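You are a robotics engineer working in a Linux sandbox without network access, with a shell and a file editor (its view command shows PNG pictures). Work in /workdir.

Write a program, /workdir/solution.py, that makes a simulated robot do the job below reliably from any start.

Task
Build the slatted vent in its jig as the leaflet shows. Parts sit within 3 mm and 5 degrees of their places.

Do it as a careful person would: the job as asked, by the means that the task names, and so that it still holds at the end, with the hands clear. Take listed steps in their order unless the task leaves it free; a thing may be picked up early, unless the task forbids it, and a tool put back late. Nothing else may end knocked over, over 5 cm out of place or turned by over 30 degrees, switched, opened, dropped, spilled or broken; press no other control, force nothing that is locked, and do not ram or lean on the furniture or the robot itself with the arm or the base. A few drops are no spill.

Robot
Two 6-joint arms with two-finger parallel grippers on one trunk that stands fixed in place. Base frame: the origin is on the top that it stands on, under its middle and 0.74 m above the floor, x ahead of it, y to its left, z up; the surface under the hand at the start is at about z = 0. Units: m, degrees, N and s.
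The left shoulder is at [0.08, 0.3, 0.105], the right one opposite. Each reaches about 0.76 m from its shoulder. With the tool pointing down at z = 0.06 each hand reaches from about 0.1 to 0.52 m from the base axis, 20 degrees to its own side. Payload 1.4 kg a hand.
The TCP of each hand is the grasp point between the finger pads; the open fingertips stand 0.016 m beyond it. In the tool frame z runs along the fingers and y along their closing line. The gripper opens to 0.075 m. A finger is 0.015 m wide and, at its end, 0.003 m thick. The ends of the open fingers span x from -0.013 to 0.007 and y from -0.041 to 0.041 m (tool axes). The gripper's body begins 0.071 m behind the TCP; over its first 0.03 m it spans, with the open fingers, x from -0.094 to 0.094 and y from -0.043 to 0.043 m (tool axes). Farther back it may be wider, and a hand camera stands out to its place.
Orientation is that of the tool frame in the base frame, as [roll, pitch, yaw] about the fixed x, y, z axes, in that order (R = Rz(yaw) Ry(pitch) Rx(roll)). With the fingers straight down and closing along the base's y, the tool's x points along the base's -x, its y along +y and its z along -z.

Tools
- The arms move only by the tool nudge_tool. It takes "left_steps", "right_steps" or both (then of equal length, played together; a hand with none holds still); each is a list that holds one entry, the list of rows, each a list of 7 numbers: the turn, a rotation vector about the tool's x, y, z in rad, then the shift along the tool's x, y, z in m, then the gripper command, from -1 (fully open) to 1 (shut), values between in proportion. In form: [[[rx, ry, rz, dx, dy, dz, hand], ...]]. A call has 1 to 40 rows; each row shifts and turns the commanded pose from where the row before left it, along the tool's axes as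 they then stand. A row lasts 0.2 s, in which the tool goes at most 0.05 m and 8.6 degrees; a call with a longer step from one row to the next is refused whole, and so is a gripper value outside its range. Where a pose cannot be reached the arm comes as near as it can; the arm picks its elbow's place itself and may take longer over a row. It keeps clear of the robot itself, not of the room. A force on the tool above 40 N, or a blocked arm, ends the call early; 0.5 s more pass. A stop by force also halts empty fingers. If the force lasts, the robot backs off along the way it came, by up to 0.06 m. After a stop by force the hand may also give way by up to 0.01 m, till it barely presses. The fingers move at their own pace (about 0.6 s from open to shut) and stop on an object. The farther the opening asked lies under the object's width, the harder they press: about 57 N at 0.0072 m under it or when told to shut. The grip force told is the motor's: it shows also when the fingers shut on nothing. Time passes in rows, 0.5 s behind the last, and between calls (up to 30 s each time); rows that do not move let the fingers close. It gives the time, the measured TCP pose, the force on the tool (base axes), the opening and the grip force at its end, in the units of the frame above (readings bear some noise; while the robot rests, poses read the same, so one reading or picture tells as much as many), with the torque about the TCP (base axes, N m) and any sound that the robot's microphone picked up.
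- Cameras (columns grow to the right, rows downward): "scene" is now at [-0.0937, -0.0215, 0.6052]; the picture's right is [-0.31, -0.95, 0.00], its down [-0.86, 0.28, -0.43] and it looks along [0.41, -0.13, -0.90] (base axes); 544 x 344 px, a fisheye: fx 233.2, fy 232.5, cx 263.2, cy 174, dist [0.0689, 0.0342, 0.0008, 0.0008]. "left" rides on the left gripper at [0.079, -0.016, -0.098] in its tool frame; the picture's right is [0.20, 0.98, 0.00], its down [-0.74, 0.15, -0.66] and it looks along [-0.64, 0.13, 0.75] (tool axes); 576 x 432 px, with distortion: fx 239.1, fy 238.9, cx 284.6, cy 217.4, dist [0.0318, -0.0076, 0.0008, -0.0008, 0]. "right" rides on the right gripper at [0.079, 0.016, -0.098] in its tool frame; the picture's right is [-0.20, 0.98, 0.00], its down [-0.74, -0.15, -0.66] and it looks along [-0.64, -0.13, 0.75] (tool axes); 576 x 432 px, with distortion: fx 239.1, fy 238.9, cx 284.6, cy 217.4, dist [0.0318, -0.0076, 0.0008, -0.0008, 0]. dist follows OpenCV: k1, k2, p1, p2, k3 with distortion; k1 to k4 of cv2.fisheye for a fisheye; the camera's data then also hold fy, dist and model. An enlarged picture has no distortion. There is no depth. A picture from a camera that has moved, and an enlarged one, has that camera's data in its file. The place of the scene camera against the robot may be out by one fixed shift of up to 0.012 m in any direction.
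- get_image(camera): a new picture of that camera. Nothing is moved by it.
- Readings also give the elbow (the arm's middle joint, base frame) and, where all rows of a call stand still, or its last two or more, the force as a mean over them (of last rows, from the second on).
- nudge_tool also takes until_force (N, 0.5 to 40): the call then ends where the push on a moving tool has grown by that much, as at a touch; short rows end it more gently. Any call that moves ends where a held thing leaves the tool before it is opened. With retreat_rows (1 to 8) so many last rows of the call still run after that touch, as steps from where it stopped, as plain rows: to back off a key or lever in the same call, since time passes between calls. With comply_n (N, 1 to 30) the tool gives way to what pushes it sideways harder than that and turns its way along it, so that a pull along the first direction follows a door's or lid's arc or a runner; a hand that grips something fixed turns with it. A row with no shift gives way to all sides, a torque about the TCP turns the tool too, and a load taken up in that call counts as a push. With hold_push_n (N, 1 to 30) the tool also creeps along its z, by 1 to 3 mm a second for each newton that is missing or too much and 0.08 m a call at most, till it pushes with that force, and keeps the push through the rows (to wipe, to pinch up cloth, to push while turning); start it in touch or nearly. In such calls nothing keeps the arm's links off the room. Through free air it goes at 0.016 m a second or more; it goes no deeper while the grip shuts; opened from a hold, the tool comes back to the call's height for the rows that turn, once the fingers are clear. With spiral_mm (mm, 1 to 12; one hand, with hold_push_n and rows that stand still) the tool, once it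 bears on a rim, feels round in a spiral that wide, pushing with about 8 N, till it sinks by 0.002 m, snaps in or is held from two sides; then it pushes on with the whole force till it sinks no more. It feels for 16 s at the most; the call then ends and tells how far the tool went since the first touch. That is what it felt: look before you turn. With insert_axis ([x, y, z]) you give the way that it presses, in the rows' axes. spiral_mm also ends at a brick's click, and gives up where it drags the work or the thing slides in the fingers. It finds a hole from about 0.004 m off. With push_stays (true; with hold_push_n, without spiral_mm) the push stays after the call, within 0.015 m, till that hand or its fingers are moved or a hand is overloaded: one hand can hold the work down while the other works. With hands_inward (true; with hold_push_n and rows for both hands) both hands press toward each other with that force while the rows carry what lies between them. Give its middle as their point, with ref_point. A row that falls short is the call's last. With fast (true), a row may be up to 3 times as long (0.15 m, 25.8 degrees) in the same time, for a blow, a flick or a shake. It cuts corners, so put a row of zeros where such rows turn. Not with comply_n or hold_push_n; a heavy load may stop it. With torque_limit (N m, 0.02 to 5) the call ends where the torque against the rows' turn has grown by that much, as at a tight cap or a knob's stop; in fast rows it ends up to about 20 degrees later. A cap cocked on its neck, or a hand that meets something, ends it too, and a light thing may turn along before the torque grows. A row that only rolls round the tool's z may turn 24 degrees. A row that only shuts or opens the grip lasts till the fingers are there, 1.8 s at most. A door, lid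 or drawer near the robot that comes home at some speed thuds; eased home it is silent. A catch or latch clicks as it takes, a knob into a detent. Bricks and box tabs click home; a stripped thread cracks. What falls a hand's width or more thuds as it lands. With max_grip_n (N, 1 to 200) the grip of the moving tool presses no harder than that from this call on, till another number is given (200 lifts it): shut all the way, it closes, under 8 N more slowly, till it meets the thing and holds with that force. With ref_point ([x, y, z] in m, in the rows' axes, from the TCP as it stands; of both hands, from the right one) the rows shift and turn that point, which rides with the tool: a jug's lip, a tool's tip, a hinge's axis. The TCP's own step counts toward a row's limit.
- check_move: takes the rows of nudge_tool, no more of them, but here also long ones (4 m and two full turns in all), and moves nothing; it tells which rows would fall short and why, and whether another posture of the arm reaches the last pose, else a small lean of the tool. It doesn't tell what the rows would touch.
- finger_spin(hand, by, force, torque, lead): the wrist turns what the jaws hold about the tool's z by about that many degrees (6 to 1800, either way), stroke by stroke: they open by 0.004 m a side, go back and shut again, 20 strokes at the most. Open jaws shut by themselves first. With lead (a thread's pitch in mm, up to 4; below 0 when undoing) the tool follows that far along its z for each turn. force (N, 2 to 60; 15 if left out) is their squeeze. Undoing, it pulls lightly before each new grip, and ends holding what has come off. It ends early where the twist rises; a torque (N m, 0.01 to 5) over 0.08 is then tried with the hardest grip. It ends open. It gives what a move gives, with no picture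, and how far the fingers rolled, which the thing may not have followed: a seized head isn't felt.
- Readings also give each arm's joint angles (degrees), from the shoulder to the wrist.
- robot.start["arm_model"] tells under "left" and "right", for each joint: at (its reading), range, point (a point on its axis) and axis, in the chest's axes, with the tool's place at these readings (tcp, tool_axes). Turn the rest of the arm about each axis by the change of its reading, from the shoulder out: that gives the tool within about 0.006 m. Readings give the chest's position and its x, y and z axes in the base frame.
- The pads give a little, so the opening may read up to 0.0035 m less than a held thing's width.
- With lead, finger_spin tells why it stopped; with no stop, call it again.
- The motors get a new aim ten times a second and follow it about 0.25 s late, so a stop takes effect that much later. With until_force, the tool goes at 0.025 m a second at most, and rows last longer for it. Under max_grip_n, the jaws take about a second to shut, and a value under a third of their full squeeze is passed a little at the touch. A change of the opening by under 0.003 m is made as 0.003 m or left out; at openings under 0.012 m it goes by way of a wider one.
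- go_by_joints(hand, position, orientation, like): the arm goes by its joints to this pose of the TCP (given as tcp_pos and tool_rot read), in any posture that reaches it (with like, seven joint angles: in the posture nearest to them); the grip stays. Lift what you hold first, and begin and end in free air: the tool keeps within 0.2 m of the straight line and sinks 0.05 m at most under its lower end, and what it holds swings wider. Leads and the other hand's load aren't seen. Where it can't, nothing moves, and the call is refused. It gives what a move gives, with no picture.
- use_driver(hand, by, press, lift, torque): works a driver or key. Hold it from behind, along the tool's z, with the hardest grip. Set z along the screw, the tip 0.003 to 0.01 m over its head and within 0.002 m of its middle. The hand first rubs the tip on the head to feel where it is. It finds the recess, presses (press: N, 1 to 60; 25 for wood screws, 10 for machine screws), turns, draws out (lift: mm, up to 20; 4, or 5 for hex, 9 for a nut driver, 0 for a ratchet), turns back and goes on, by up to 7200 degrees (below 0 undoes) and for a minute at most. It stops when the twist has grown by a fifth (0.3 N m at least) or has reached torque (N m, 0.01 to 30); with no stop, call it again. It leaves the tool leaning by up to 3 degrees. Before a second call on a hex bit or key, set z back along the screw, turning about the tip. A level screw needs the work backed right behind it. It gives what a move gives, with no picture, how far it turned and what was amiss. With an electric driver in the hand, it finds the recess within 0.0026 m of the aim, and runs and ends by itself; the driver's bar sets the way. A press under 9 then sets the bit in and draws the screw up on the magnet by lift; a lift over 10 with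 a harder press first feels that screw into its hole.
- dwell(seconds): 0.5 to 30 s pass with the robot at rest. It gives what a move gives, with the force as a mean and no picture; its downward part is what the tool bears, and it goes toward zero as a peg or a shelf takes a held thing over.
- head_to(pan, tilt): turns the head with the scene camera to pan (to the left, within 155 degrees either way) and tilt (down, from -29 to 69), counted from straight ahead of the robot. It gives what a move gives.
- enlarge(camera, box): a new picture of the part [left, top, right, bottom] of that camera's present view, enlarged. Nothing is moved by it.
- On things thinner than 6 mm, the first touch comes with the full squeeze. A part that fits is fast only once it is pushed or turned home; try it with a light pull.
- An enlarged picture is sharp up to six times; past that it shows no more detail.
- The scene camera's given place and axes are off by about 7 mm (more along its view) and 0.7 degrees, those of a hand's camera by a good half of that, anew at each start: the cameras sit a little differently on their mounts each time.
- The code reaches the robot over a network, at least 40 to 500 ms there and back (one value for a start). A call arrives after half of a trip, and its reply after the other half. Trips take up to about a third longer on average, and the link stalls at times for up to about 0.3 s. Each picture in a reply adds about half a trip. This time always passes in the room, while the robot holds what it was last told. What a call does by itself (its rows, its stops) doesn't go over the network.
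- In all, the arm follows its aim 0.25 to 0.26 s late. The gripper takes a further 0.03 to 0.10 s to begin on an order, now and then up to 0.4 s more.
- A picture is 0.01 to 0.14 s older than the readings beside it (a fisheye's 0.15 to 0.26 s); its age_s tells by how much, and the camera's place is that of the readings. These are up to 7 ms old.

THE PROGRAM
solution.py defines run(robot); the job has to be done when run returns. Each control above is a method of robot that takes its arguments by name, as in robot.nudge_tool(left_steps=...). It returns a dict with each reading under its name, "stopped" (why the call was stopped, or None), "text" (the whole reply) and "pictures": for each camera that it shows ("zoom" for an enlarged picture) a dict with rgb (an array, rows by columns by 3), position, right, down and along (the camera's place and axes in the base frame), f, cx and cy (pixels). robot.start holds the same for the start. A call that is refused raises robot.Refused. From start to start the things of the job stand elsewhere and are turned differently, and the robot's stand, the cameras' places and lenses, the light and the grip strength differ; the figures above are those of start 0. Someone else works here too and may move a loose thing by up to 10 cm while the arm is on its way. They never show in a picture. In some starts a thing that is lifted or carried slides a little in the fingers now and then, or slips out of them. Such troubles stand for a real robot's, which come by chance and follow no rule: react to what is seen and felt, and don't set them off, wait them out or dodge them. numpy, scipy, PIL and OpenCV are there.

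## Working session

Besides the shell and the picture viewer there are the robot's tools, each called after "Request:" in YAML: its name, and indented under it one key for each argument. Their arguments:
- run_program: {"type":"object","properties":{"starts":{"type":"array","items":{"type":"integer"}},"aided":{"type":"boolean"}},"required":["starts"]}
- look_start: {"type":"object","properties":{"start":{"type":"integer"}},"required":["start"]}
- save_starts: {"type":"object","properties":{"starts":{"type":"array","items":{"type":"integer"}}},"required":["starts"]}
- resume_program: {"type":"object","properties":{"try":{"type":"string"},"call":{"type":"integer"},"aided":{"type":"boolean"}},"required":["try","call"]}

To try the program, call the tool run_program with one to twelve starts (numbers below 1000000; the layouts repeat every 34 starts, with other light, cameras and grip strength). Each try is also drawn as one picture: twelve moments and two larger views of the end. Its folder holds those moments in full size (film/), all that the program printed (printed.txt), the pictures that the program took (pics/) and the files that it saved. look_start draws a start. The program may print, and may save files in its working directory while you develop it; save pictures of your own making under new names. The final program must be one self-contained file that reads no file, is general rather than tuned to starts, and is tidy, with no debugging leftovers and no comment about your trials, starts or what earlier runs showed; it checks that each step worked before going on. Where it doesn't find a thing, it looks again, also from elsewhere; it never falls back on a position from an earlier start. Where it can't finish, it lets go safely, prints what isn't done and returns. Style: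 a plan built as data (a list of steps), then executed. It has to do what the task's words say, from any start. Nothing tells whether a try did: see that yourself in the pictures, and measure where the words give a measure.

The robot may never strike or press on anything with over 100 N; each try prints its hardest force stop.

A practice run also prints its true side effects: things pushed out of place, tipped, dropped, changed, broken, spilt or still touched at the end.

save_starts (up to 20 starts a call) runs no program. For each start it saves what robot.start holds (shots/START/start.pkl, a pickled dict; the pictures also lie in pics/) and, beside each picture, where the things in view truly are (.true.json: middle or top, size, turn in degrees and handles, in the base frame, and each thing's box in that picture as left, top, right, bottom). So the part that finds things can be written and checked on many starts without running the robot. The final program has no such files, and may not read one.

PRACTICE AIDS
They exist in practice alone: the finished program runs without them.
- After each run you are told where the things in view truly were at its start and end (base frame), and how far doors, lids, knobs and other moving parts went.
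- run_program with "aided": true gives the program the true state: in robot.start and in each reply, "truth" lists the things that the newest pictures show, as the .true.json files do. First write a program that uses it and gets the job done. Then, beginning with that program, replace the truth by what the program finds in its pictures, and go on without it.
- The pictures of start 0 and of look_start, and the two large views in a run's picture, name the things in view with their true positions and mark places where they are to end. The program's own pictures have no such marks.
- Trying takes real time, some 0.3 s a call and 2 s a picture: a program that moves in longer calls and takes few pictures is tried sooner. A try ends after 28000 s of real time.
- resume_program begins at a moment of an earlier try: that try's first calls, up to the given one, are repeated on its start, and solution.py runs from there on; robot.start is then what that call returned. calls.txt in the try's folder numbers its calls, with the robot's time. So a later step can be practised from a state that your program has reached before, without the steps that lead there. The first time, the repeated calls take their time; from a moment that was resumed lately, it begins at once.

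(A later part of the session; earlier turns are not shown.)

```bash
cd /workdir; cat src/c_see.py src/d_kin.py
```

```text
# ---------------------------------------------------------------- seeing

class Frame:
    """A pose in a parent frame, with the covariance of what is known about it."""

    def __init__(self, T, parent=None, cov=None):
        self.T, self.parent = T, parent
        self.cov = spread(0, 0) if cov is None else cov

    @property
    def world(self):
        return self.T if self.parent is None else self.parent.world @ self.T

    def chain(self):
        return [self] + (self.parent.chain() if self.parent else [])


class Body(Frame):
    """A shape at a frame. One that is not exact only hides what lies behind it."""

    def __init__(self, name, shape, T, parent=None, cov=None, exact=True):
        super().__init__(T, parent, cov)
        self.name, self.shape, self.exact = name, shape, exact

    def corners(self):
        return apply(self.world, self.shape.corners)


class Part(Body):
    """A part of the kit. While it is adrift, its pose is known only roughly and each look searches for it."""

    def __init__(self, kind, T, parent=None, cov=None):
        super().__init__(kind.name, kind.shape, T, parent, cov)
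        self.kind = kind
        self.is_adrift = self.was_missed = False
        self.origin, self.grips = None, []

    def attach(self, parent, cov):
        """Makes the part ride on another frame (None: on the bench), where it now is."""
        self.T = self.world if parent is None else inv(parent.world) @ self.world
        self.parent, self.cov = parent, cov


class View:
    """A picture and the frame of the camera that took it (x right, y down, z ahead)."""

    def __init__(self, picture, camera):
        self.camera = camera
        self.rgb = cv2.GaussianBlur(picture["rgb"].astype(np.float32), (0, 0), 0.7)
        self.size = np.array(self.rgb.shape[1::-1])
        self.lens = {key: value for key, value in picture.items() if key != "rgb"}

    def pixels_of(self, points):
        return project(self.lens, apply(inv(self.camera.world), points))

    def inside(self, pixels, margin=0):
        return ((pixels >= margin) & (pixels <= self.size - 1 - margin)).all(-1)


def camera_pose(picture):
    """The pose that the robot gives for a picture's camera."""
    axes = np.c_[picture["right"], picture["down"], picture["along"]]
    return pose(picture["position"], Rotation.from_matrix(axes).as_matrix())


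def project(lens, points):
    """Pixels of points given in the camera's axes."""
    xy = points[..., :2] / np.maximum(points[..., 2:], 1e-3)
    r2 = np.minimum((xy ** 2).sum(-1, keepdims=True), 1e4) + 1e-12
    if lens.get("model") == "fisheye":
        angle = np.arctan(np.sqrt(r2))
        xy = xy * angle * np.polyval(np.r_[lens["dist"][::-1], 1], angle ** 2) / np.sqrt(r2)
    elif lens.get("model") == "radial":
        k1, k2, p1, p2, k3 = lens["dist"]
        r2 = np.minimum(r2, 3.0)
        x, y = xy[..., :1], xy[..., 1:]
        xy = xy * (1 + r2 * (k1 + r2 * (k2 + r2 * k3))) + np.concatenate(
            [2 * p1 * x * y + p2 * (r2 + 2 * x * x), p1 * (r2 + 2 * y * y) + 2 * p2 * x * y], -1)
    return xy * [lens["f"], lens.get("fy", lens["f"])] + [lens["cx"], lens["cy"]] + PIXEL_SHIFT


PIXEL_SHIFT = -0.5


def sample(image, pixels):
    """The image's values at any array of pixel positions."""
    flat = pixels.reshape(-1, 2).astype(np.float32)
    padded = np.r_[flat, np.zeros((-len(flat) % 256, 2), np.float32)].reshape(-1, 256, 2)
    values = cv2.remap(image, padded, None, cv2.INTER_LINEAR, borderMode=cv2.BORDER_REPLICATE)
    return values.reshape(-1, *image.shape[2:])[:len(flat)].reshape(*pixels.shape[:-1], *image.shape[2:])


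def chroma(rgb):
    """Colour without brightness: red against blue, and green against both."""
    r, g, b = np.moveaxis(np.log(np.asarray(rgb, np.float32) + 12), -1, 0)
    return np.stack([r - b, 1.5 * (g - (r + b) / 2)], -1)


def first_hits(bodies, origin, rays):
    """For each ray the distance (in ray lengths) to the first body met, and that body's index."""
    nearest, which = np.full(len(rays), np.inf), np.full(len(rays), -1)
    for index, body in enumerate(bodies):
        back = inv(body.world)
        found = body.shape.cast(apply(back, origin), rays @ back[:3, :3].T)
        closer = found < nearest
        nearest[closer], which[closer] = found[closer], index
    return nearest, which


class Edges:
    """The edge samples of one body that one view should show, and the edges found near them."""

    def __init__(self, view, body, bodies, reach):
        self.view, self.body, self.reach = view, body, reach
        shape, T, C = body.shape, body.world, view.camera.world
        to_camera = inv(C) @ T
        eye = apply(inv(T), C[:3, 3])
        sight = unit(eye - shape.points)
        facing_a, facing_b = (sight * shape.side_a).sum(1), (sight * shape.side_b).sum(1)
        outline = (facing_a > 0) != (facing_b > 0)
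        evenly_lit = np.minimum(shape.side_a @ T[2, :3], shape.side_b @ T[2, :3]) > 0.4
        crease = ~shape.is_smooth & ~evenly_lit & (facing_a > 0.1) & (facing_b > 0.1)
        keep = np.where(shape.is_rim, facing_a > 0.3, outline | crease)
        local = apply(to_camera, shape.points)
        pixels = project(view.lens, local)
        keep &= (local[:, 2] > 0.03) & (np.abs(local[:, :2]).max(1) < 2 * local[:, 2]) & view.inside(pixels, 4)
        along = project(view.lens, apply(to_camera, shape.points + shape.reach)) - pixels
        index = np.flatnonzero(keep & (np.linalg.norm(along, axis=1) > 0.25))
        rays = apply(T, shape.points[index]) - C[:3, 3]
        distance = np.linalg.norm(rays, axis=1)
        clear = first_hits(bodies, C[:3, 3], rays)[0] > 1 - 0.6 * MM / distance
        index, rays, distance = index[clear], rays[clear], distance[clear]

        normal = unit(along[index]) @ [[0, 1], [-1, 0]]
        aside = unit(np.cross(rays, shape.reach[index] @ T[:3, :3].T)) * (2.5 * distance / view.lens["f"])[:, None]
        towards = project(view.lens, (rays + aside) @ C[:3, :3]) - pixels[index]
        aside *= np.sign((towards * normal).sum(1))[:, None]
        behind, ahead = (first_hits(bodies, C[:3, 3], rays + s * aside)[1] for s in (-1, 1))
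        exact = np.array([b.exact for b in bodies] + [True])
        colours = np.array([COLOURS[b.shape.colour][0][:2] for b in bodies] + [(0, 0)])
        dark = np.array([b.shape.colour == "robot" for b in bodies] + [False], int)
        usable = exact[behind] & exact[ahead]
        index, behind, ahead = index[usable], behind[usable], ahead[usable]
        self.count = len(index)
        self.points, self.pixels, self.normal = shape.points[index], pixels[index], normal[usable]
        self.is_outline = behind != ahead
        if self.count:
            inward = (project(view.lens, apply(to_camera, self.points + MM * shape.side_b[index])) - self.pixels)
            darker = np.sign((inward * self.normal).sum(1)) * shape.is_rim[index] + dark[ahead] - dark[behind]
            self._search(along[index], colours[ahead] - colours[behind], darker)

    def _search(self, along, contrast, darker):
        """Finds the likely edges across each sample: their offsets and their weights."""
        length = np.linalg.norm(along, axis=1, keepdims=True)
        taps = np.linspace(-1, 1, 5)[:, None, None] * (along * np.minimum(1, 7 / length))
        offsets = np.arange(-self.reach - 3, self.reach + 4)
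        across = self.pixels[:, None] + offsets[:, None] * self.normal[:, None]
        profile = sample(self.view.rgb, across + taps[:, :, None]).mean(0)
        slope = np.linalg.norm(profile[:, 2:] - profile[:, :-2], axis=2)
        before, here, after = slope[:, 1:-3], slope[:, 2:-2], slope[:, 3:-1]
        strength = here / (profile[:, 3:-3].mean(2) + 40)
        weight = strength ** 2 / (strength ** 2 + 0.12 ** 2)
        weight *= (here >= before) & (here > after) & self.view.inside(across[:, 3:-3], 1)

        sides = np.array([profile[:, 6:] + profile[:, 5:-1], profile[:, 1:-5] + profile[:, :-6]]) / 2
        light = sides.mean(3, keepdims=True) + 1
        change, new_hue = np.subtract(*chroma(sides)), np.subtract(*chroma(sides * light.min(0) / light))
        size = np.linalg.norm(contrast, axis=1)[:, None]
        agrees = np.einsum("nkc,nc->nk", change, contrast) / (size ** 2 + 1e-9)
        by_colour = np.where(size > 0.33, np.clip(agrees / 0.5, 0.03, 1),
                             0.7 / (1 + (np.linalg.norm(new_hue, axis=2) / 0.35) ** 4))
        by_shade = (profile[:, 5:-1] - profile[:, 1:-5]).sum(2) * darker[:, None] < 0
        weight *= np.where(darker[:, None] != 0, by_shade, by_colour)

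        exact = offsets[3:-3] + 0.5 * (before - after) / np.minimum(before - 2 * here + after, -1e-6)
        best = np.argsort(-weight, axis=1)[:, :2 + self.reach // 4]
        self.weights = np.take_along_axis(weight, best, 1)
        self.offsets = np.clip(np.take_along_axis(exact, best, 1), -self.reach - 1, self.reach + 1)

    def linearise(self, frames):
        """How far each sample has moved across its edge, and how that changes with the frames."""
        C = self.view.camera.world
        points = apply(self.body.world, self.points)
        local = apply(inv(C), points)
        probes = project(self.view.lens, local + np.r_[np.zeros((1, 3)), np.eye(3) * 1e-5][:, None])
        moved = ((probes - self.pixels) * self.normal).sum(2)
        gradient = (moved[1:] - moved[0]).T / 1e-5 @ C[:3, :3].T
        jacobian = np.zeros((self.count, 6 * len(frames)))
        for k, frame in enumerate(frames):
            sign = (frame in self.body.chain()) - (frame in self.view.camera.chain())
            if sign:
                F = frame.world
                jacobian[:, 6 * k:6 * k + 3] = sign * gradient @ F[:3, :3]
                jacobian[:, 6 * k + 3:6 * k + 6] = sign * np.cross(points - F[:3, 3], gradient) @ F[:3, :3]
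        return moved[0], jacobian

    def support(self, width=1.5):
        """For each sample, how well an edge in the picture bears it out (0 to 1)."""
        moved = self.linearise([])[0]
        return (self.weights * np.exp(-0.5 * ((self.offsets - moved[:, None]) / width) ** 2)).max(1)


class Fit:
    """Moves the given frames till the edges of the watched bodies lie on edges in the views."""

    PIXEL_NOISE = 1.5
    CLUTTER = 0.08

    def __init__(self, views, watched, bodies, frames):
        self.views, self.watched, self.bodies, self.frames = views, watched, bodies, frames
        self.prior = [frame.T.copy() for frame in frames]
        self.prior_cov = np.zeros((6 * len(frames),) * 2)
        for k, frame in enumerate(frames):
            self.prior_cov[6 * k:6 * k + 6, 6 * k:6 * k + 6] = frame.cov
        self.cov = self.prior_cov
        self.edges = []

    def run(self, reaches=(12, 5), search=False):
        for stage, reach in enumerate(reaches):
            found = [Edges(view, body, self.bodies, reach) for view in self.views for body in self.watched]
            self.edges = [e for e in found if e.count]
            if not self.edges or not self.frames:
                break
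            widths = np.geomspace(max(reach / 2.5, 1.2), 1.0, 7)
            if search and stage == 0:
                self._search(reach)
                widths = np.geomspace(3.0, 1.2, 4)
            for width in widths:
                self._improve(width)
        return self

    def _stack(self):
        moved, jacobian = zip(*[e.linearise(self.frames) for e in self.edges])
        return (np.concatenate(moved), np.vstack(jacobian),
                np.vstack([e.offsets for e in self.edges]), np.vstack([e.weights for e in self.edges]))

    def _move(self, step):
        for k, frame in enumerate(self.frames):
            frame.T = frame.T @ step_pose(step[6 * k:6 * k + 6])

    def _improve(self, width):
        moved, jacobian, offsets, weights = self._stack()
        gaps = offsets - moved[:, None]
        odds = weights * np.exp(-0.5 * (gaps / width) ** 2)
        share = odds / (odds.sum(1, keepdims=True) + self.CLUTTER) / max(width, self.PIXEL_NOISE) ** 2
        prior = np.linalg.inv(self.prior_cov)
        back = np.concatenate([step_between(f.T, T) for f, T in zip(self.frames, self.prior)])
        self.cov = np.linalg.inv(prior + jacobian.T @ (jacobian * share.sum(1)[:, None]))
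        self._move(self.cov @ (prior @ back + jacobian.T @ (share * gaps).sum(1)))

    def _search(self, reach, tries=600):
        """A wide random search, so that the fit does not settle on a neighbouring edge."""
        _, jacobian, offsets, weights = self._stack()
        some = np.linspace(0, len(offsets) - 1, min(len(offsets), 500)).astype(int)
        root = np.linalg.cholesky(self.prior_cov)
        effect, offsets, weights = jacobian[some] @ root, offsets[some], weights[some]
        grid = np.arange(-reach - 6, reach + 7)
        random = np.random.default_rng(0)
        steps = random.normal(size=(4 * tries, len(root)))
        steps[0] = 0
        scales, axes = np.linalg.eigh(effect.T @ effect / len(some))
        for width in np.geomspace(max(reach / 5, 2.5), 1.5, 6):
            table = (weights[:, :, None] * np.exp(-0.5 * ((offsets[:, :, None] - grid) / width) ** 2)).max(1)
            cells = np.clip(np.rint(steps @ effect.T).astype(int) - grid[0], 0, len(grid) - 1)
            score = table[np.arange(len(some)), cells].sum(1) - 0.5 * (steps ** 2).sum(1)
            best = steps[np.argsort(-score)[:tries // 20]]
            scatter = np.minimum(0.5, 0.5 * width / np.sqrt(np.maximum(scales, 1e-9)))
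            steps = np.repeat(best, 20, axis=0) + random.normal(size=(tries, len(root))) * scatter @ axes.T
            steps[::20] = best
        self._move(root @ best[0])

    def support(self, body=None, view=None):
        """The mean support of a body's (or all) edges, and the number of samples behind it."""
        values = [e.support() for e in self.edges if body in (None, e.body) and view in (None, e.view)]
        values = np.concatenate(values) if values else np.zeros(0)
        return (float(values.mean()) if len(values) else 0.0), len(values)

    def evidence(self, body=None):
        """The support that the edges have beyond what stray edges would give them."""
        support, count = self.support(body)
        return (support - 0.3) * count

    def cov_of(self, frame):
        k = 6 * self.frames.index(frame)
        return self.cov[k:k + 6, k:k + 6]

    def keep(self):
        """Stores the narrowed covariances in the frames."""
        for frame in self.frames:
            frame.cov = self.cov_of(frame).copy()
        return self

    def undo(self):
        for frame, T in zip(self.frames, self.prior):
            frame.T = T.copy()


# ---------------------------------------------------------------- the arm's geometry

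ARM_BASE = {"left": np.array([0.06, 0.3, 0.105]), "right": np.array([0.06, -0.3, 0.105])}
LINKS = np.array([[0, 0, 0], [0.02, 0, 0], [0, 0, 0.264], [-0.06, 0, 0.245], [0, 0, 0.074], [0, 0, 0]])
ELBOW_KINK = np.arctan2(LINKS[3, 0], LINKS[3, 2])
JOINT_AXES = np.eye(3)[[2, 1, 1, 1, 0, 2]]
WRIST_TO_TCP = np.array([0.044, 0, 0.1663])
JOINT_LOW = np.array([-148, -88, 2, -88, -88, -118]) * DEG
JOINT_HIGH = np.array([148, 118, 175, 88, 88, 118]) * DEG


def link_poses(hand, joints):
    """The frames of the six links and of the tool."""
    T, frames = pose(ARM_BASE[hand]), []
    for link, axis, angle in zip(LINKS, JOINT_AXES, joints):
        T = T @ pose(link, turn(axis * angle))
        frames.append(T)
    return frames + [T @ pose(WRIST_TO_TCP)]


def tool_pose(hand, joints):
    return link_poses(hand, joints)[-1]


def jacobian_of(hand, joints):
    """The tool's step, in its own axes, for a turn of each joint."""
    *links, tool = link_poses(hand, joints)
    axes = np.array([link[:3, :3] @ axis for link, axis in zip(links, JOINT_AXES)])
    levers = tool[:3, 3] - np.array([link[:3, 3] for link in links])
    return np.c_[np.cross(axes, levers) @ tool[:3, :3], axes @ tool[:3, :3]].T


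def room_of(joints):
    """How far the joints are from their nearest limit (rad); a nearly straight elbow counts as one."""
    bend = joints[2] + ELBOW_KINK
    return min((joints - JOINT_LOW).min(), (JOINT_HIGH - joints).min(), (bend - 20 * DEG) / 3)


def solve_joints(hand, T):
    """The elbow-up joint angles for a tool pose; out of reach, the elbow is straight."""
    wrist = T[:3, 3] - T[:3, :3] @ WRIST_TO_TCP - ARM_BASE[hand]
    swing = np.arctan2(wrist[1], wrist[0])
    R = turn((0, 0, -swing)) @ T[:3, :3]
    pitch = np.arctan2(R[0, 2], R[2, 2]) % (2 * np.pi)
    side = -np.arcsin(np.clip(R[1, 2], -1, 1))
    roll = np.arctan2(R[1, 0], R[1, 1])
    out = np.hypot(*wrist[:2]) - LINKS[1, 0] - LINKS[4, 2] * np.sin(pitch)
    up = wrist[2] - LINKS[4, 2] * np.cos(pitch)
    upper, fore = LINKS[2, 2], np.linalg.norm(LINKS[3])
    cosine = (out ** 2 + up ** 2 - upper ** 2 - fore ** 2) / (2 * upper * fore)
    bend = np.arccos(np.clip(cosine, -1, 1))
    shoulder = np.arctan2(out, up) - np.arctan2(fore * np.sin(bend), upper + fore * np.cos(bend))
    elbow = bend - ELBOW_KINK
    return np.array([swing, shoulder, elbow, pitch - shoulder - elbow, side, roll])


def pointing_down(position, heading, lean=0.0, side=0.0):
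    """A tool pose: the camera looks along the heading, and the fingers lean ahead and aside (degrees)."""
    return pose(position) @ rot("z", heading) @ rot("x", side) @ rot("y", 180 - lean)
```

```bash
cd /workdir; cat src/f_find.py src/h_bench.py
```

```text
# ---------------------------------------------------------------- finding things on the bench

CELL = 2 * MM
BENCH_X, BENCH_Y = np.arange(0.04, 0.68, CELL), np.arange(-0.76, 0.76, CELL)


def on_a_top(T, mm, degrees, loose=0.01):
    """Covariance of a thing at T that may slide and turn on a level top, and rise or tip by `loose`."""
    axes = np.kron(np.eye(2), T[:3, :3].T)
    return axes @ spread((mm, mm, loose), (loose, loose, degrees)) @ axes.T


def postures(kind, lying):
    """The different ways in which a part rests with the same footprint, upright or lying."""
    tip = pose() if not lying else rot("y" if kind is DOWEL else "x", 90)
    found = []
    for flip in BOX_TURNS:
        if not any(apart(tip @ flip, other @ twin)[1] < DEG for other in found for twin in kind.twins):
            found.append(tip @ flip)
    return found


def look_alikes(part):
    """Every reading of a part that has the same outline: turned over or, for a jamb, its mirror image."""
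    kinds = [kind for kind in KIT if np.allclose(kind.shape.high, part.shape.high)]
    return [Part(kind, part.T @ flip, part.parent, part.cov) for kind in kinds for flip in postures(kind, False)]


def best_reading(views, part, bodies):
    """Of a part's look-alikes, the one that the views bear out best, with its fit."""
    fits = [Fit(views, [other], bodies + [other], [other]).run((4,)) for other in look_alikes(part)]
    fit = max(fits, key=Fit.evidence)
    return fit.watched[0], fit


class Survey:
    """Enlarged pictures that cover the bench, and the search for things by their colour and edges."""

    FLOORS = np.array([0, JIG_TOP, (JIG_TOP + FRAME_TOP) / 2, FRAME_TOP]) * MM

    def __init__(self, views):
        self.views = views
        self.area = np.ones((len(BENCH_X), len(BENCH_Y)))
        features = [np.dstack([chroma(view.rgb), np.log(view.rgb.mean(2) + 12)]) for view in views]
        seen = np.concatenate([self._from_above(view, image, 0)[0][::8, ::8].reshape(-1, 3)
                               for view, image in zip(views, features)])
        seen = seen[seen.any(1)]
        blue = seen[:, 0] < np.percentile(seen[:, 0], 5) + 0.2
        bench = np.median(seen[blue], axis=0)
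        self.odds = []
        for image in features:
            odds = {colour: np.exp(-0.5 * (((image - bench - mean) / sd) ** 2).sum(2)).astype(np.float32)
                    for colour, (mean, sd) in COLOURS.items()}
            total = sum(odds.values()) + 1e-4
            self.odds.append({colour: value / total for colour, value in odds.items()})

    @staticmethod
    def _from_above(view, image, height):
        """An image laid out over the bench's cells at a height, and which cells it covers."""
        C = view.camera.world
        ahead = C[:2, 3] + C[:2, 2] * (height - C[2, 3]) / C[2, 2]
        points = np.c_[ahead + box(both(0.05), both(0.05), [0])[:, :2], np.full(4, height)]
        cells = (points[:, 1::-1] - (BENCH_Y[0], BENCH_X[0])) / CELL
        warp = cv2.getPerspectiveTransform(np.float32(view.pixels_of(points)), np.float32(cells))
        return [cv2.warpPerspective(np.float32(layer), warp, (len(BENCH_Y), len(BENCH_X)))
                for layer in (image, np.ones(image.shape[:2]))]

    def keep_to_bench(self, jig):
        """Leaves the shelves and what lies beside the bench out of the search."""
        x, y = BENCH_X[:, None] - jig.T[0, 3], BENCH_Y - jig.T[1, 3]
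        self.area = (x < BENCH_AREA[0]) & (y > BENCH_AREA[1]) & (y < BENCH_AREA[2])

    def _plan(self, masks, height):
        layers, covers = zip(*[self._from_above(view, mask, height) for view, mask in zip(self.views, masks)])
        return np.float32(sum(layers) / np.maximum(sum(covers), 1) * self.area)

    def _masks(self, colours, known):
        """Where each view shows the colours; what known things cover counts neither for nor against."""
        masks = [sum(odds[colour] for colour in colours) for odds in self.odds]
        for view, mask in zip(self.views, masks):
            for body in known:
                if apply(inv(view.camera.world), body.corners())[:, 2].min() > 0.02:
                    outline = cv2.convexHull(np.int32(np.rint(view.pixels_of(body.corners()))))
                    cover = cv2.fillConvexPoly(np.zeros(mask.shape, np.uint8), outline, 1) > 0
                    mask[cover] = np.minimum(mask[cover], 0.35) if body.shape.colour in colours else np.maximum(mask[cover], 0.35)
        return masks

    def footprints(self, colours, size, floor, known, count):
        """The likeliest places (x, y, yaw) of a block of these colours and this size, standing on a floor."""
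        masks = self._masks(colours, known)
        plan = np.min([self._plan(masks, floor + share * size[2]) for share in (0.1, 0.5, 0.95)], axis=0)
        rows, columns = np.nonzero(cv2.blur(plan, (3, 3)) > 0.55)
        if not len(rows):
            return []
        filled = np.c_[columns, rows, np.ones(len(rows))]
        inner = np.maximum(np.rint(size[:2] / CELL).astype(int) - 1, 1) // 2 * 2 + 1
        outer = inner + 8
        peaks = []
        for yaw in np.arange(0, 180, np.clip(0.6 / size[:2].max(), 2.5, 8)):
            spin = cv2.getRotationMatrix2D((0, 0), -yaw, 1)
            spin[:, 2] = 12 - (filled @ spin.T).min(0)
            turned = cv2.warpAffine(plan, spin, tuple(int(end) + 12 for end in (filled @ spin.T).max(0)))
            within, around = (cv2.boxFilter(turned, -1, tuple(k[::-1].tolist()), normalize=False) for k in (inner, outer))
            score = within / inner.prod() - 0.6 * (around - within) / (outer.prod() - inner.prod())
            rows, columns = np.nonzero((score > 0.3) & (score == cv2.dilate(score, np.ones((7, 7), np.uint8))))
            cells = np.c_[columns, rows, np.ones(len(rows))] @ cv2.invertAffineTransform(spin).T
            peaks += [(score[r, c], BENCH_X[0] + CELL * v, BENCH_Y[0] + CELL * u, yaw)
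                      for r, c, (u, v) in zip(rows, columns, cells)]
        places = []
        for _, x, y, yaw in sorted(peaks, reverse=True):
            if len(places) < count and all(np.hypot(x - p, y - q) + abs((yaw - r + 90) % 180 - 90) * DEG * size[:2].max() / 2
                                           > 0.02 for p, q, r in places):
                places.append((x, y, yaw))
        return places

    def find_fixture(self, name, shape, known, holder=None, camera=None):
        """A fixture and the parts that a holder offers, or None. With camera, that frame is fitted too."""
        colours = [shape.colour] + ([holder.kind.shape.colour] if holder else [])
        fits = []
        for x, y, yaw in self.footprints(colours, shape.high - shape.low, 0, known, 5):
            T = pose((x, y, 0)) @ rot("z", (yaw + 90) % 180 - 90)
            fixture = Body(name, shape, T, cov=on_a_top(T, 8, 2))
            things = [fixture] + [Part(holder.kind, place, fixture) for place in (holder.places if holder else [])]
            fits.append(Fit(self.views, things, known + things, [fixture]).run((24, 8, 4), search=True))
        fit = max(fits, key=Fit.evidence, default=None)
        if fit and camera:
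            fit = Fit(self.views, fit.watched, fit.bodies, fit.frames + [camera]).run((10, 4))
        if fit is None or fit.support()[0] < 0.36:
            return None
        fit.watched[0].cov = on_a_top(fit.watched[0].T, 1, 0.4)
        return fit.watched

    def find_part(self, kind, known):
        """The best borne-out part of a kind that stands on the bench and is not among the known things, or None."""
        size = kind.shape.size_in(pose())
        guesses = [pose((x, y, size[2] / 2)) @ rot("z", yaw)
                   for x, y, yaw in self.footprints([kind.shape.colour], size, 0, known, 6)]
        part, _ = self._best_of([Part(kind, T, cov=on_a_top(T, 4, 3)) for T in guesses], known)
        if part:
            part.cov = on_a_top(part.T, 1.5, 0.6, 0.05)
        return part

    def find_fallen(self, kind, known):
        """Like find_part, for a part that may lie on any side and on top of other things."""
        guesses = []
        for lying, floor in itertools.product((False, True), self.FLOORS):
            posture = postures(kind, lying)[0]
            size = kind.shape.size_in(posture)
            for x, y, yaw in self.footprints([kind.shape.colour], size, floor, known, 3):
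                seen_at = pose((x, y, floor + size[2] / 2)) @ rot("z", yaw)
                guesses += [T @ posture for T in self._resting_poses(seen_at, size, known)]
        guesses = [T for k, T in enumerate(guesses)
                   if all(np.hypot(*np.divide(apart(T, other), (5 * MM, 5 * DEG))) > 1 for other in guesses[:k])]
        part, fit = self._best_of([Part(kind, T, cov=spread(4, (7, 3, 3) if kind is not DOWEL else 6)) for T in guesses], known)
        if part:
            part.is_adrift, part.cov = True, 4 * fit.cov_of(part) + spread(1.5, 1.5)
        return part

    def _resting_poses(self, T, size, known):
        """Where a block that is seen at T would rest on the known things, if that is at about this height."""
        sight = T[:3, 3] - self.views[0].camera.world[:3, 3]
        grid = box(*[np.linspace(-half, half, int(half / 0.003) + 2) for half in size[:2] / 2 - MM], [0])
        height, supports = T[2, 3], [body for body in known if body.exact]
        rays = apply(T, grid) * (1, 1, 0) - (T[:3, 3] * (1, 1, 0) + 5 * UP)
        tops = 5 * (1 - np.minimum(first_hits(supports, T[:3, 3] * (1, 1, 0) + 5 * UP, rays)[0], 1))
        level, along, across = linprog([1, 0, 0], -np.c_[np.ones(len(grid)), grid[:, :2]], -tops, bounds=(None, None)).x
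        if abs(level + size[2] / 2 - height) > 0.014:
            return []
        T = T @ rot("y", -np.arctan(along) / DEG) @ rot("x", np.arctan(across) / DEG)
        return [shifted(T, sight * (level + size[2] / 2 / T[2, 2] - height) / sight[2])]

    def _best_of(self, parts, known):
        found = []
        for part in parts:
            kind = part.kind
            if Fit(self.views, [part], known + [part], [part]).run((14, 5), search=True).support()[0] > 0.25:
                part, fit = best_reading(self.views, part, known)
                if part.kind is kind and fit.support()[0] > 0.45 and self.fills(part, known):
                    found.append((part, fit))
        return max(found, key=lambda entry: entry[1].support()[0], default=(None, None))

    def fills(self, part, known):
        """Whether the part's colour shows where the part should, and no known thing takes its place."""
        inner = apply(part.world, 0.7 * part.shape.points[::4])
        if Obstacles(known).distances(inner).min() < -1.5 * MM:
            return False
        values = []
        for view, odds in zip(self.views, self.odds):
            eye, pixels = view.camera.world[:3, 3], view.pixels_of(inner)
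            shown = view.inside(pixels) & (first_hits(known, eye, inner - eye)[0] > 1)
            values += list(sample(odds[part.shape.colour] + odds["holder"] * (part.shape.colour == "pine"), pixels)[shown])
        return len(values) > 10 and np.mean(values) > 0.6

    def find_leaflet(self, jig):
        """The leaflet that leans behind the jig, by the line of its foot; or None."""
        paper = cv2.blur(self._plan(self._masks(["paper"], []), 0), (3, 5)) > 0.7
        paper &= (BENCH_X > jig.T[0, 3] + 0.12)[:, None] & (np.abs(BENCH_Y - jig.T[1, 3]) < 0.3)
        columns = np.flatnonzero(paper.any(0))
        if len(columns) < 50:
            return None
        xs, ys = BENCH_X[paper[:, columns].argmax(0)] - 4 * MM, BENCH_Y[columns] - np.median(BENCH_Y[columns])
        lines = [(np.percentile(xs - slope * ys, 15), slope) for slope in np.linspace(-0.3, 0.3, 41)]
        x, slope = max(lines, key=lambda line: (np.abs(xs - line[0] - line[1] * ys) < 3 * MM).sum())
        T = pose((x, np.median(BENCH_Y[columns]), 0)) @ rot("z", -np.arctan(slope) / DEG) @ rot("y", LEAFLET_LEAN)
        return Body("leaflet", LEAFLET, T, exact=False)


class Obstacles:
    """The boxes round some bodies, for clearance checks."""

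    def __init__(self, bodies):
        middles = [body.world @ pose((body.shape.low + body.shape.high) / 2) for body in bodies]
        self.back = np.array([inv(T) for T in middles]).reshape(-1, 4, 4)
        self.halves = np.array([(body.shape.high - body.shape.low) / 2 for body in bodies]).reshape(-1, 1, 3)

    def distances(self, points, floor=True):
        """Each point's distance from the nearest box or from the bench (0.03 at most); negative inside."""
        middle = (points.min(0) + points.max(0)) / 2
        radius = np.linalg.norm(points - middle, axis=1).max()
        beyond = np.abs(self.back[:, :3, :3] @ middle + self.back[:, :3, 3]) - self.halves[:, 0]
        near = np.linalg.norm(np.maximum(beyond, 0), axis=1) < radius + 0.03
        back = self.back[near]
        beyond = np.abs(points @ back[:, :3, :3].transpose(0, 2, 1) + back[:, None, :3, 3]) - self.halves[near]
        distance = np.sqrt((np.maximum(beyond, 0) ** 2).sum(2)) + np.minimum(beyond.max(2), 0)
        return np.minimum(distance.min(0, initial=0.03), points[:, 2] if floor else 0.03)


# ---------------------------------------------------------------- what is known of the bench

class Bench:
    """The fixtures, the loose and the seated parts, and the looks that keep their poses true."""

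    HEAD_ANGLES = ((0, 57), (-12, 62), (12, 52))
    SURVEY_STRIPS = (-0.52, -0.18, 0.1, 0.4)
    CLEARLY_ABSENT, CLEARLY_THERE = -4, 3

    def __init__(self, robot, arms):
        self.robot, self.arms = robot, arms
        self.fixtures = [Body("stand", shape, pose(), exact=False) for shape in STAND]
        self.loose, self.seated = [], {}
        self.jig = self.scene = self.lens = None
        self.has_changed = False

    def things(self):
        return self.fixtures + self.loose + list(self.seated.values())

    def bodies(self):
        return self.things() + [body for arm in self.arms for body in arm.bodies + [arm.held] if body]

    def missing(self, kind):
        return kind.count - sum(getattr(body, "kind", None) is kind for body in self.bodies())

    def seat(self, step):
        """Where the step's part belongs, given how the parts that take it have come to lie."""
        home = self.jig.T @ step.home
        if not step.anchors:
            return home
        planned = np.array([apply(self.jig.T, point) for _, point in step.anchors])
        actual = np.array([apply(self.seated[host].world @ inv(STEPS[host].home), point) for host, point in step.anchors])
        (a, b), (c, d) = (planned[-1] - planned[0])[:2], (actual[-1] - actual[0])[:2]
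        twist = rot("z", np.arctan2(a * d - b * c, a * c + b * d) / DEG)
        return pose(actual.mean(0) * (1, 1, 0)) @ twist @ pose(-planned.mean(0) * (1, 1, 0)) @ home

    def way_out(self, step):
        return self.jig.T[:3, :3] @ step.way_out

    def presence(self, part, views):
        """How much better the views are explained with the part than without it."""
        others = [body for body in self.bodies() if body is not part]
        around = [thing for thing in self.things() if thing.exact and thing is not part]
        return (Fit(views, around + [part], others + [part], []).run((3,)).evidence()
                - Fit(views, around, others, []).run((3,)).evidence())

    # -- with the scene camera

    def zoom(self, points, margin=0.0):
        """An enlarged scene view that holds the given points."""
        points = (points[:, None] + box(both(margin), both(margin), [0])).reshape(-1, 3)
        pixels = project(self.lens, apply(inv(self.scene.T), points))
        size = np.array(self.lens["rgb"].shape[1::-1])
        low = np.clip(pixels.min(0), 0, size - 20)
        high = np.clip(pixels.max(0), low + 20, size)
        picture = self.robot.enlarge(camera="scene", box=[int(edge) for edge in (*low, *high)])
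        return View(picture["pictures"]["zoom"], self.scene)

    def _overview(self):
        return Survey([self.zoom(box((0.12, 0.6), (y - 0.19, y + 0.19), (0, 0.05))) for y in self.SURVEY_STRIPS])

    def find_jig(self):
        """Turns the head to the bench, from one angle after another till it finds the jig."""
        for pan, tilt in self.HEAD_ANGLES:
            self.robot.head_to(pan=pan, tilt=tilt)
            self.robot.dwell(seconds=0.5)
            self.lens = self.robot.get_image(camera="scene")["pictures"]["scene"]
            self.scene = Frame(camera_pose(self.lens), cov=spread((6, 6, 8), 0.8))
            survey = self._overview()
            found = survey.find_fixture("jig", JIG, [], camera=self.scene)
            if found:
                self.jig, self.scene.cov = found[0], spread(0.3, 0.03)
                survey.keep_to_bench(self.jig)
                found += [Body("shelf", shape, pose(), self.jig, exact=False) for shape in SHELVES]
                self.fixtures += [body for body in found + [survey.find_leaflet(self.jig)] if body]
                return self.find_missing(survey)
        raise Setback("the jig is not to be seen")

    def survey(self):
        """Looks over the whole bench: forgets the parts that have gone, and searches for them."""
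        survey = self._overview()
        survey.keep_to_bench(self.jig)
        self.has_changed = False
        self.loose = [part for part in self.loose if part.parent or self._still_there(survey, part)]
        self.find_missing(survey)

    def _still_there(self, survey, part):
        others = [thing for thing in self.things() if thing is not part]
        fit = Fit(survey.views, [part], self.bodies(), [part]).run((6, 4))
        fit.undo()
        return fit.support()[0] > 0.36 and survey.fills(part, others)

    def find_missing(self, survey):
        """Searches a survey for the holders and the parts whose places are not known."""
        self._add_parts(survey.find_part, [kind for kind in KIT if all(kind is not holder.kind for holder in HOLDERS)])
        for holder in HOLDERS:
            self._find_holder(survey, holder)
        self._add_parts(survey.find_fallen, KIT)

    def _add_parts(self, find, kinds):
        for kind in kinds:
            while self.missing(kind) > 0 and (part := find(kind, self.bodies())):
                self.loose.append(part)

    def _find_holder(self, survey, holder):
        fixture = next((body for body in self.fixtures if body.name == holder.name), None)
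        if fixture is None:
            found = survey.find_fixture(holder.name, holder.shape, self.bodies(), holder) or []
            self.fixtures += found[:1]
            parts = found[1:]
        elif self.missing(holder.kind) > 0:
            taken = [part.T for part in self.loose if part.parent is fixture]
            parts = [Part(holder.kind, place, fixture) for place in holder.places
                     if all(apart(place, T)[0] > 0.01 for T in taken)]
            views = [self.zoom(fixture.corners(), 0.02)]
            parts = [part for part in parts if self.presence(part, views) > self.CLEARLY_THERE]
        else:
            parts = []
        for part in parts[:self.missing(holder.kind)]:
            part.cov = spread((0.4, 0.3, 0.05), (0.8, 0.8 if part.kind is DOWEL else 0.05, 0.2))
            self.loose.append(part)

    def frame_view(self):
        """A close scene view of the jig, with the seated parts fitted to it."""
        views, parts = [self.zoom(apply(self.jig.T, box(both(0.11), both(0.175), (0, 0.08))))], list(self.seated.values())
        Fit(views, [self.jig] + parts, self.bodies(), [self.scene] + parts).run((5, 3))
        return views

    def check_frame(self):
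        """Forgets the seated parts that have left their seats."""
        views = self.frame_view()
        for name, part in list(self.seated.items()):
            if self.presence(part, views) < 3 * self.CLEARLY_ABSENT:
                print(f"The {name} has left its seat.")
                del self.seated[name]

    def find_in_seat(self, step, least):
        """Counts a missing part as seated if its presence in the step's seat is above `least`."""
        if step.name not in self.seated and self.missing(step.kind) > 0:
            part = Part(step.kind, self.seat(step), cov=spread(0.7, 0.5))
            views = [self.zoom(part.corners(), 0.03)]
            Fit(views, [part], self.bodies() + [part], [part]).run((5, 3))
            if self.presence(part, views) > least:
                part.cov, self.seated[step.name] = spread(0.3, 0.15), part

    # -- with a hand's camera

    def look(self, arm, near=None):
        """Fits the hand's pose, what it holds and the things round it; the scene camera helps at the points `near`."""
        views, bodies, eye = [arm.view()], self.bodies(), arm.camera.world[:3, 3]
        offered = [other.held for other in self.arms if other.held and other.held.is_adrift]
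        watched = [thing for thing in self.things() + offered if thing.exact
                   and np.linalg.norm(thing.corners() - eye, axis=1).min() < 0.4]
        adrift = [thing for thing in watched if getattr(thing, "is_adrift", False)]
        doubt = np.sqrt(np.trace(arm.tool.cov[:3, :3])) / 0.12 + np.sqrt(np.trace(arm.tool.cov[3:, 3:]))
        reach = int(np.clip(2.5 * doubt * views[0].lens["f"], 12, 50))
        Fit(views, [thing for thing in watched if thing not in adrift], bodies, [arm.tool]).run((reach, 6), search=True)
        if near is not None:
            views.append(self.zoom(near, 0.035))
        for part in adrift:
            Fit(views, [part], bodies, [part]).run((20, 6), search=True)
        held = [arm.held] if arm.held else []
        if held:
            self._follow_load(arm.held, views, bodies)
        movable = [thing for thing in watched if thing is not self.jig] + held + [self.scene] * (len(views) - 1)
        fit = Fit(views, watched + held, bodies, [arm.tool] + movable).run((5, 3))
        arm.tool.cov = fit.cov_of(arm.tool)
        arm.learn()
        for part in self.loose:
            support, count = fit.support(part)
            if part.parent is None and count >= 40 and support < 0.3 and not part.was_missed:
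                self.has_changed = part.was_missed = True
        return fit

    @staticmethod
    def _follow_load(part, views, bodies):
        """Puts a held part where it was gripped or last slid to, unless the views clearly show a new slide."""
        def evidence_at(T):
            part.T = T
            return Fit(views, [part], bodies, [part]).run((5,)).evidence()

        evidence, grip = max(((evidence_at(T), T) for T in part.grips), key=lambda entry: entry[0])
        cov, sideways = part.cov, min(5, part.shape.high[0] / MM / 2)
        part.T, part.cov = grip, cov + spread_from(pose(-FINGERTIP) @ grip, spread((sideways, 0, 5), (0, 4, 0)))
        slid = Fit(views, [part], bodies, [part]).run((24, 8, 5), search=True)
        if slid.support()[0] > 0.38 and slid.evidence() > evidence + 0.1 * abs(evidence) + 3:
            grip = step_pose(step_between(pose(), part.T @ inv(grip)) * (1, 0, 1, 0, 1, 0)) @ grip
            part.grips[1:] = [grip]
        part.T, part.cov = grip, cov

    def watch_load(self, arm, near=None):
        """Looks, and makes sure that the part is still in the fingers."""
        if not arm.has_load:
            raise Setback(f"the {arm.held.name} has slipped out")
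        return self.look(arm, near)

    @staticmethod
    def take(arm, part):
        """Notes that the fingers have closed on the part, which puts it midway between their pads."""
        part.attach(arm.tool, None)
        normal = max(part.T[:3, 1:3].T, key=lambda axis: abs(axis[1]))
        square = pose(FINGERTIP) @ pose(rotation=turn(np.cross(normal, (0, np.sign(normal[1]), 0)))) @ pose(-FINGERTIP)
        part.T = square @ part.T
        part.T[1, 3] = 0
        lengthwise = np.clip(part.shape.high[0] / MM / 70, 0.8, 1.6)
        doubt = spread((lengthwise, 0.3, 0.7), (0.4, 0.6, 0.3))
        part.cov = spread_from(pose(-FINGERTIP) @ part.T, doubt)
        part.grips, part.is_adrift, arm.held = [part.T], False, part

    def check_seated(self, arm, step):
        """Fits a part that has been let go in its seat, and tells how far it still stands out."""
        part, home, axis = self.seated[step.name], self.seat(step), unit(self.way_out(step))
        home = min((home @ twin for twin in step.kind.twins), key=lambda T: apart(T, part.T)[1])
        released = (part.T[:3, 3] - home[:3, 3]) @ axis
        guesses = [part.T] + [shifted(home, axis * out) for out in np.arange(0, max(released, 0) + 4 * MM, 4 * MM)]
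        part.T, part.cov = home, spread(0.7, 0.5)
        seen = self.look(arm, part.corners())
        scores = []
        for T in guesses:
            part.T = T
            Fit(seen.views, [part], seen.bodies, [part]).run((5, 3))
            scores.append((self.presence(part, seen.views), part.T))
        presence, part.T = max(scores, key=lambda entry: entry[0])
        part.cov = spread(0.3, 0.15)
        if presence < self.CLEARLY_ABSENT:
            del self.seated[step.name]
            raise Setback(f"the {step.name} is not in its seat")
        return ((part.corners() - apply(home, part.shape.corners)) @ axis).max()
```

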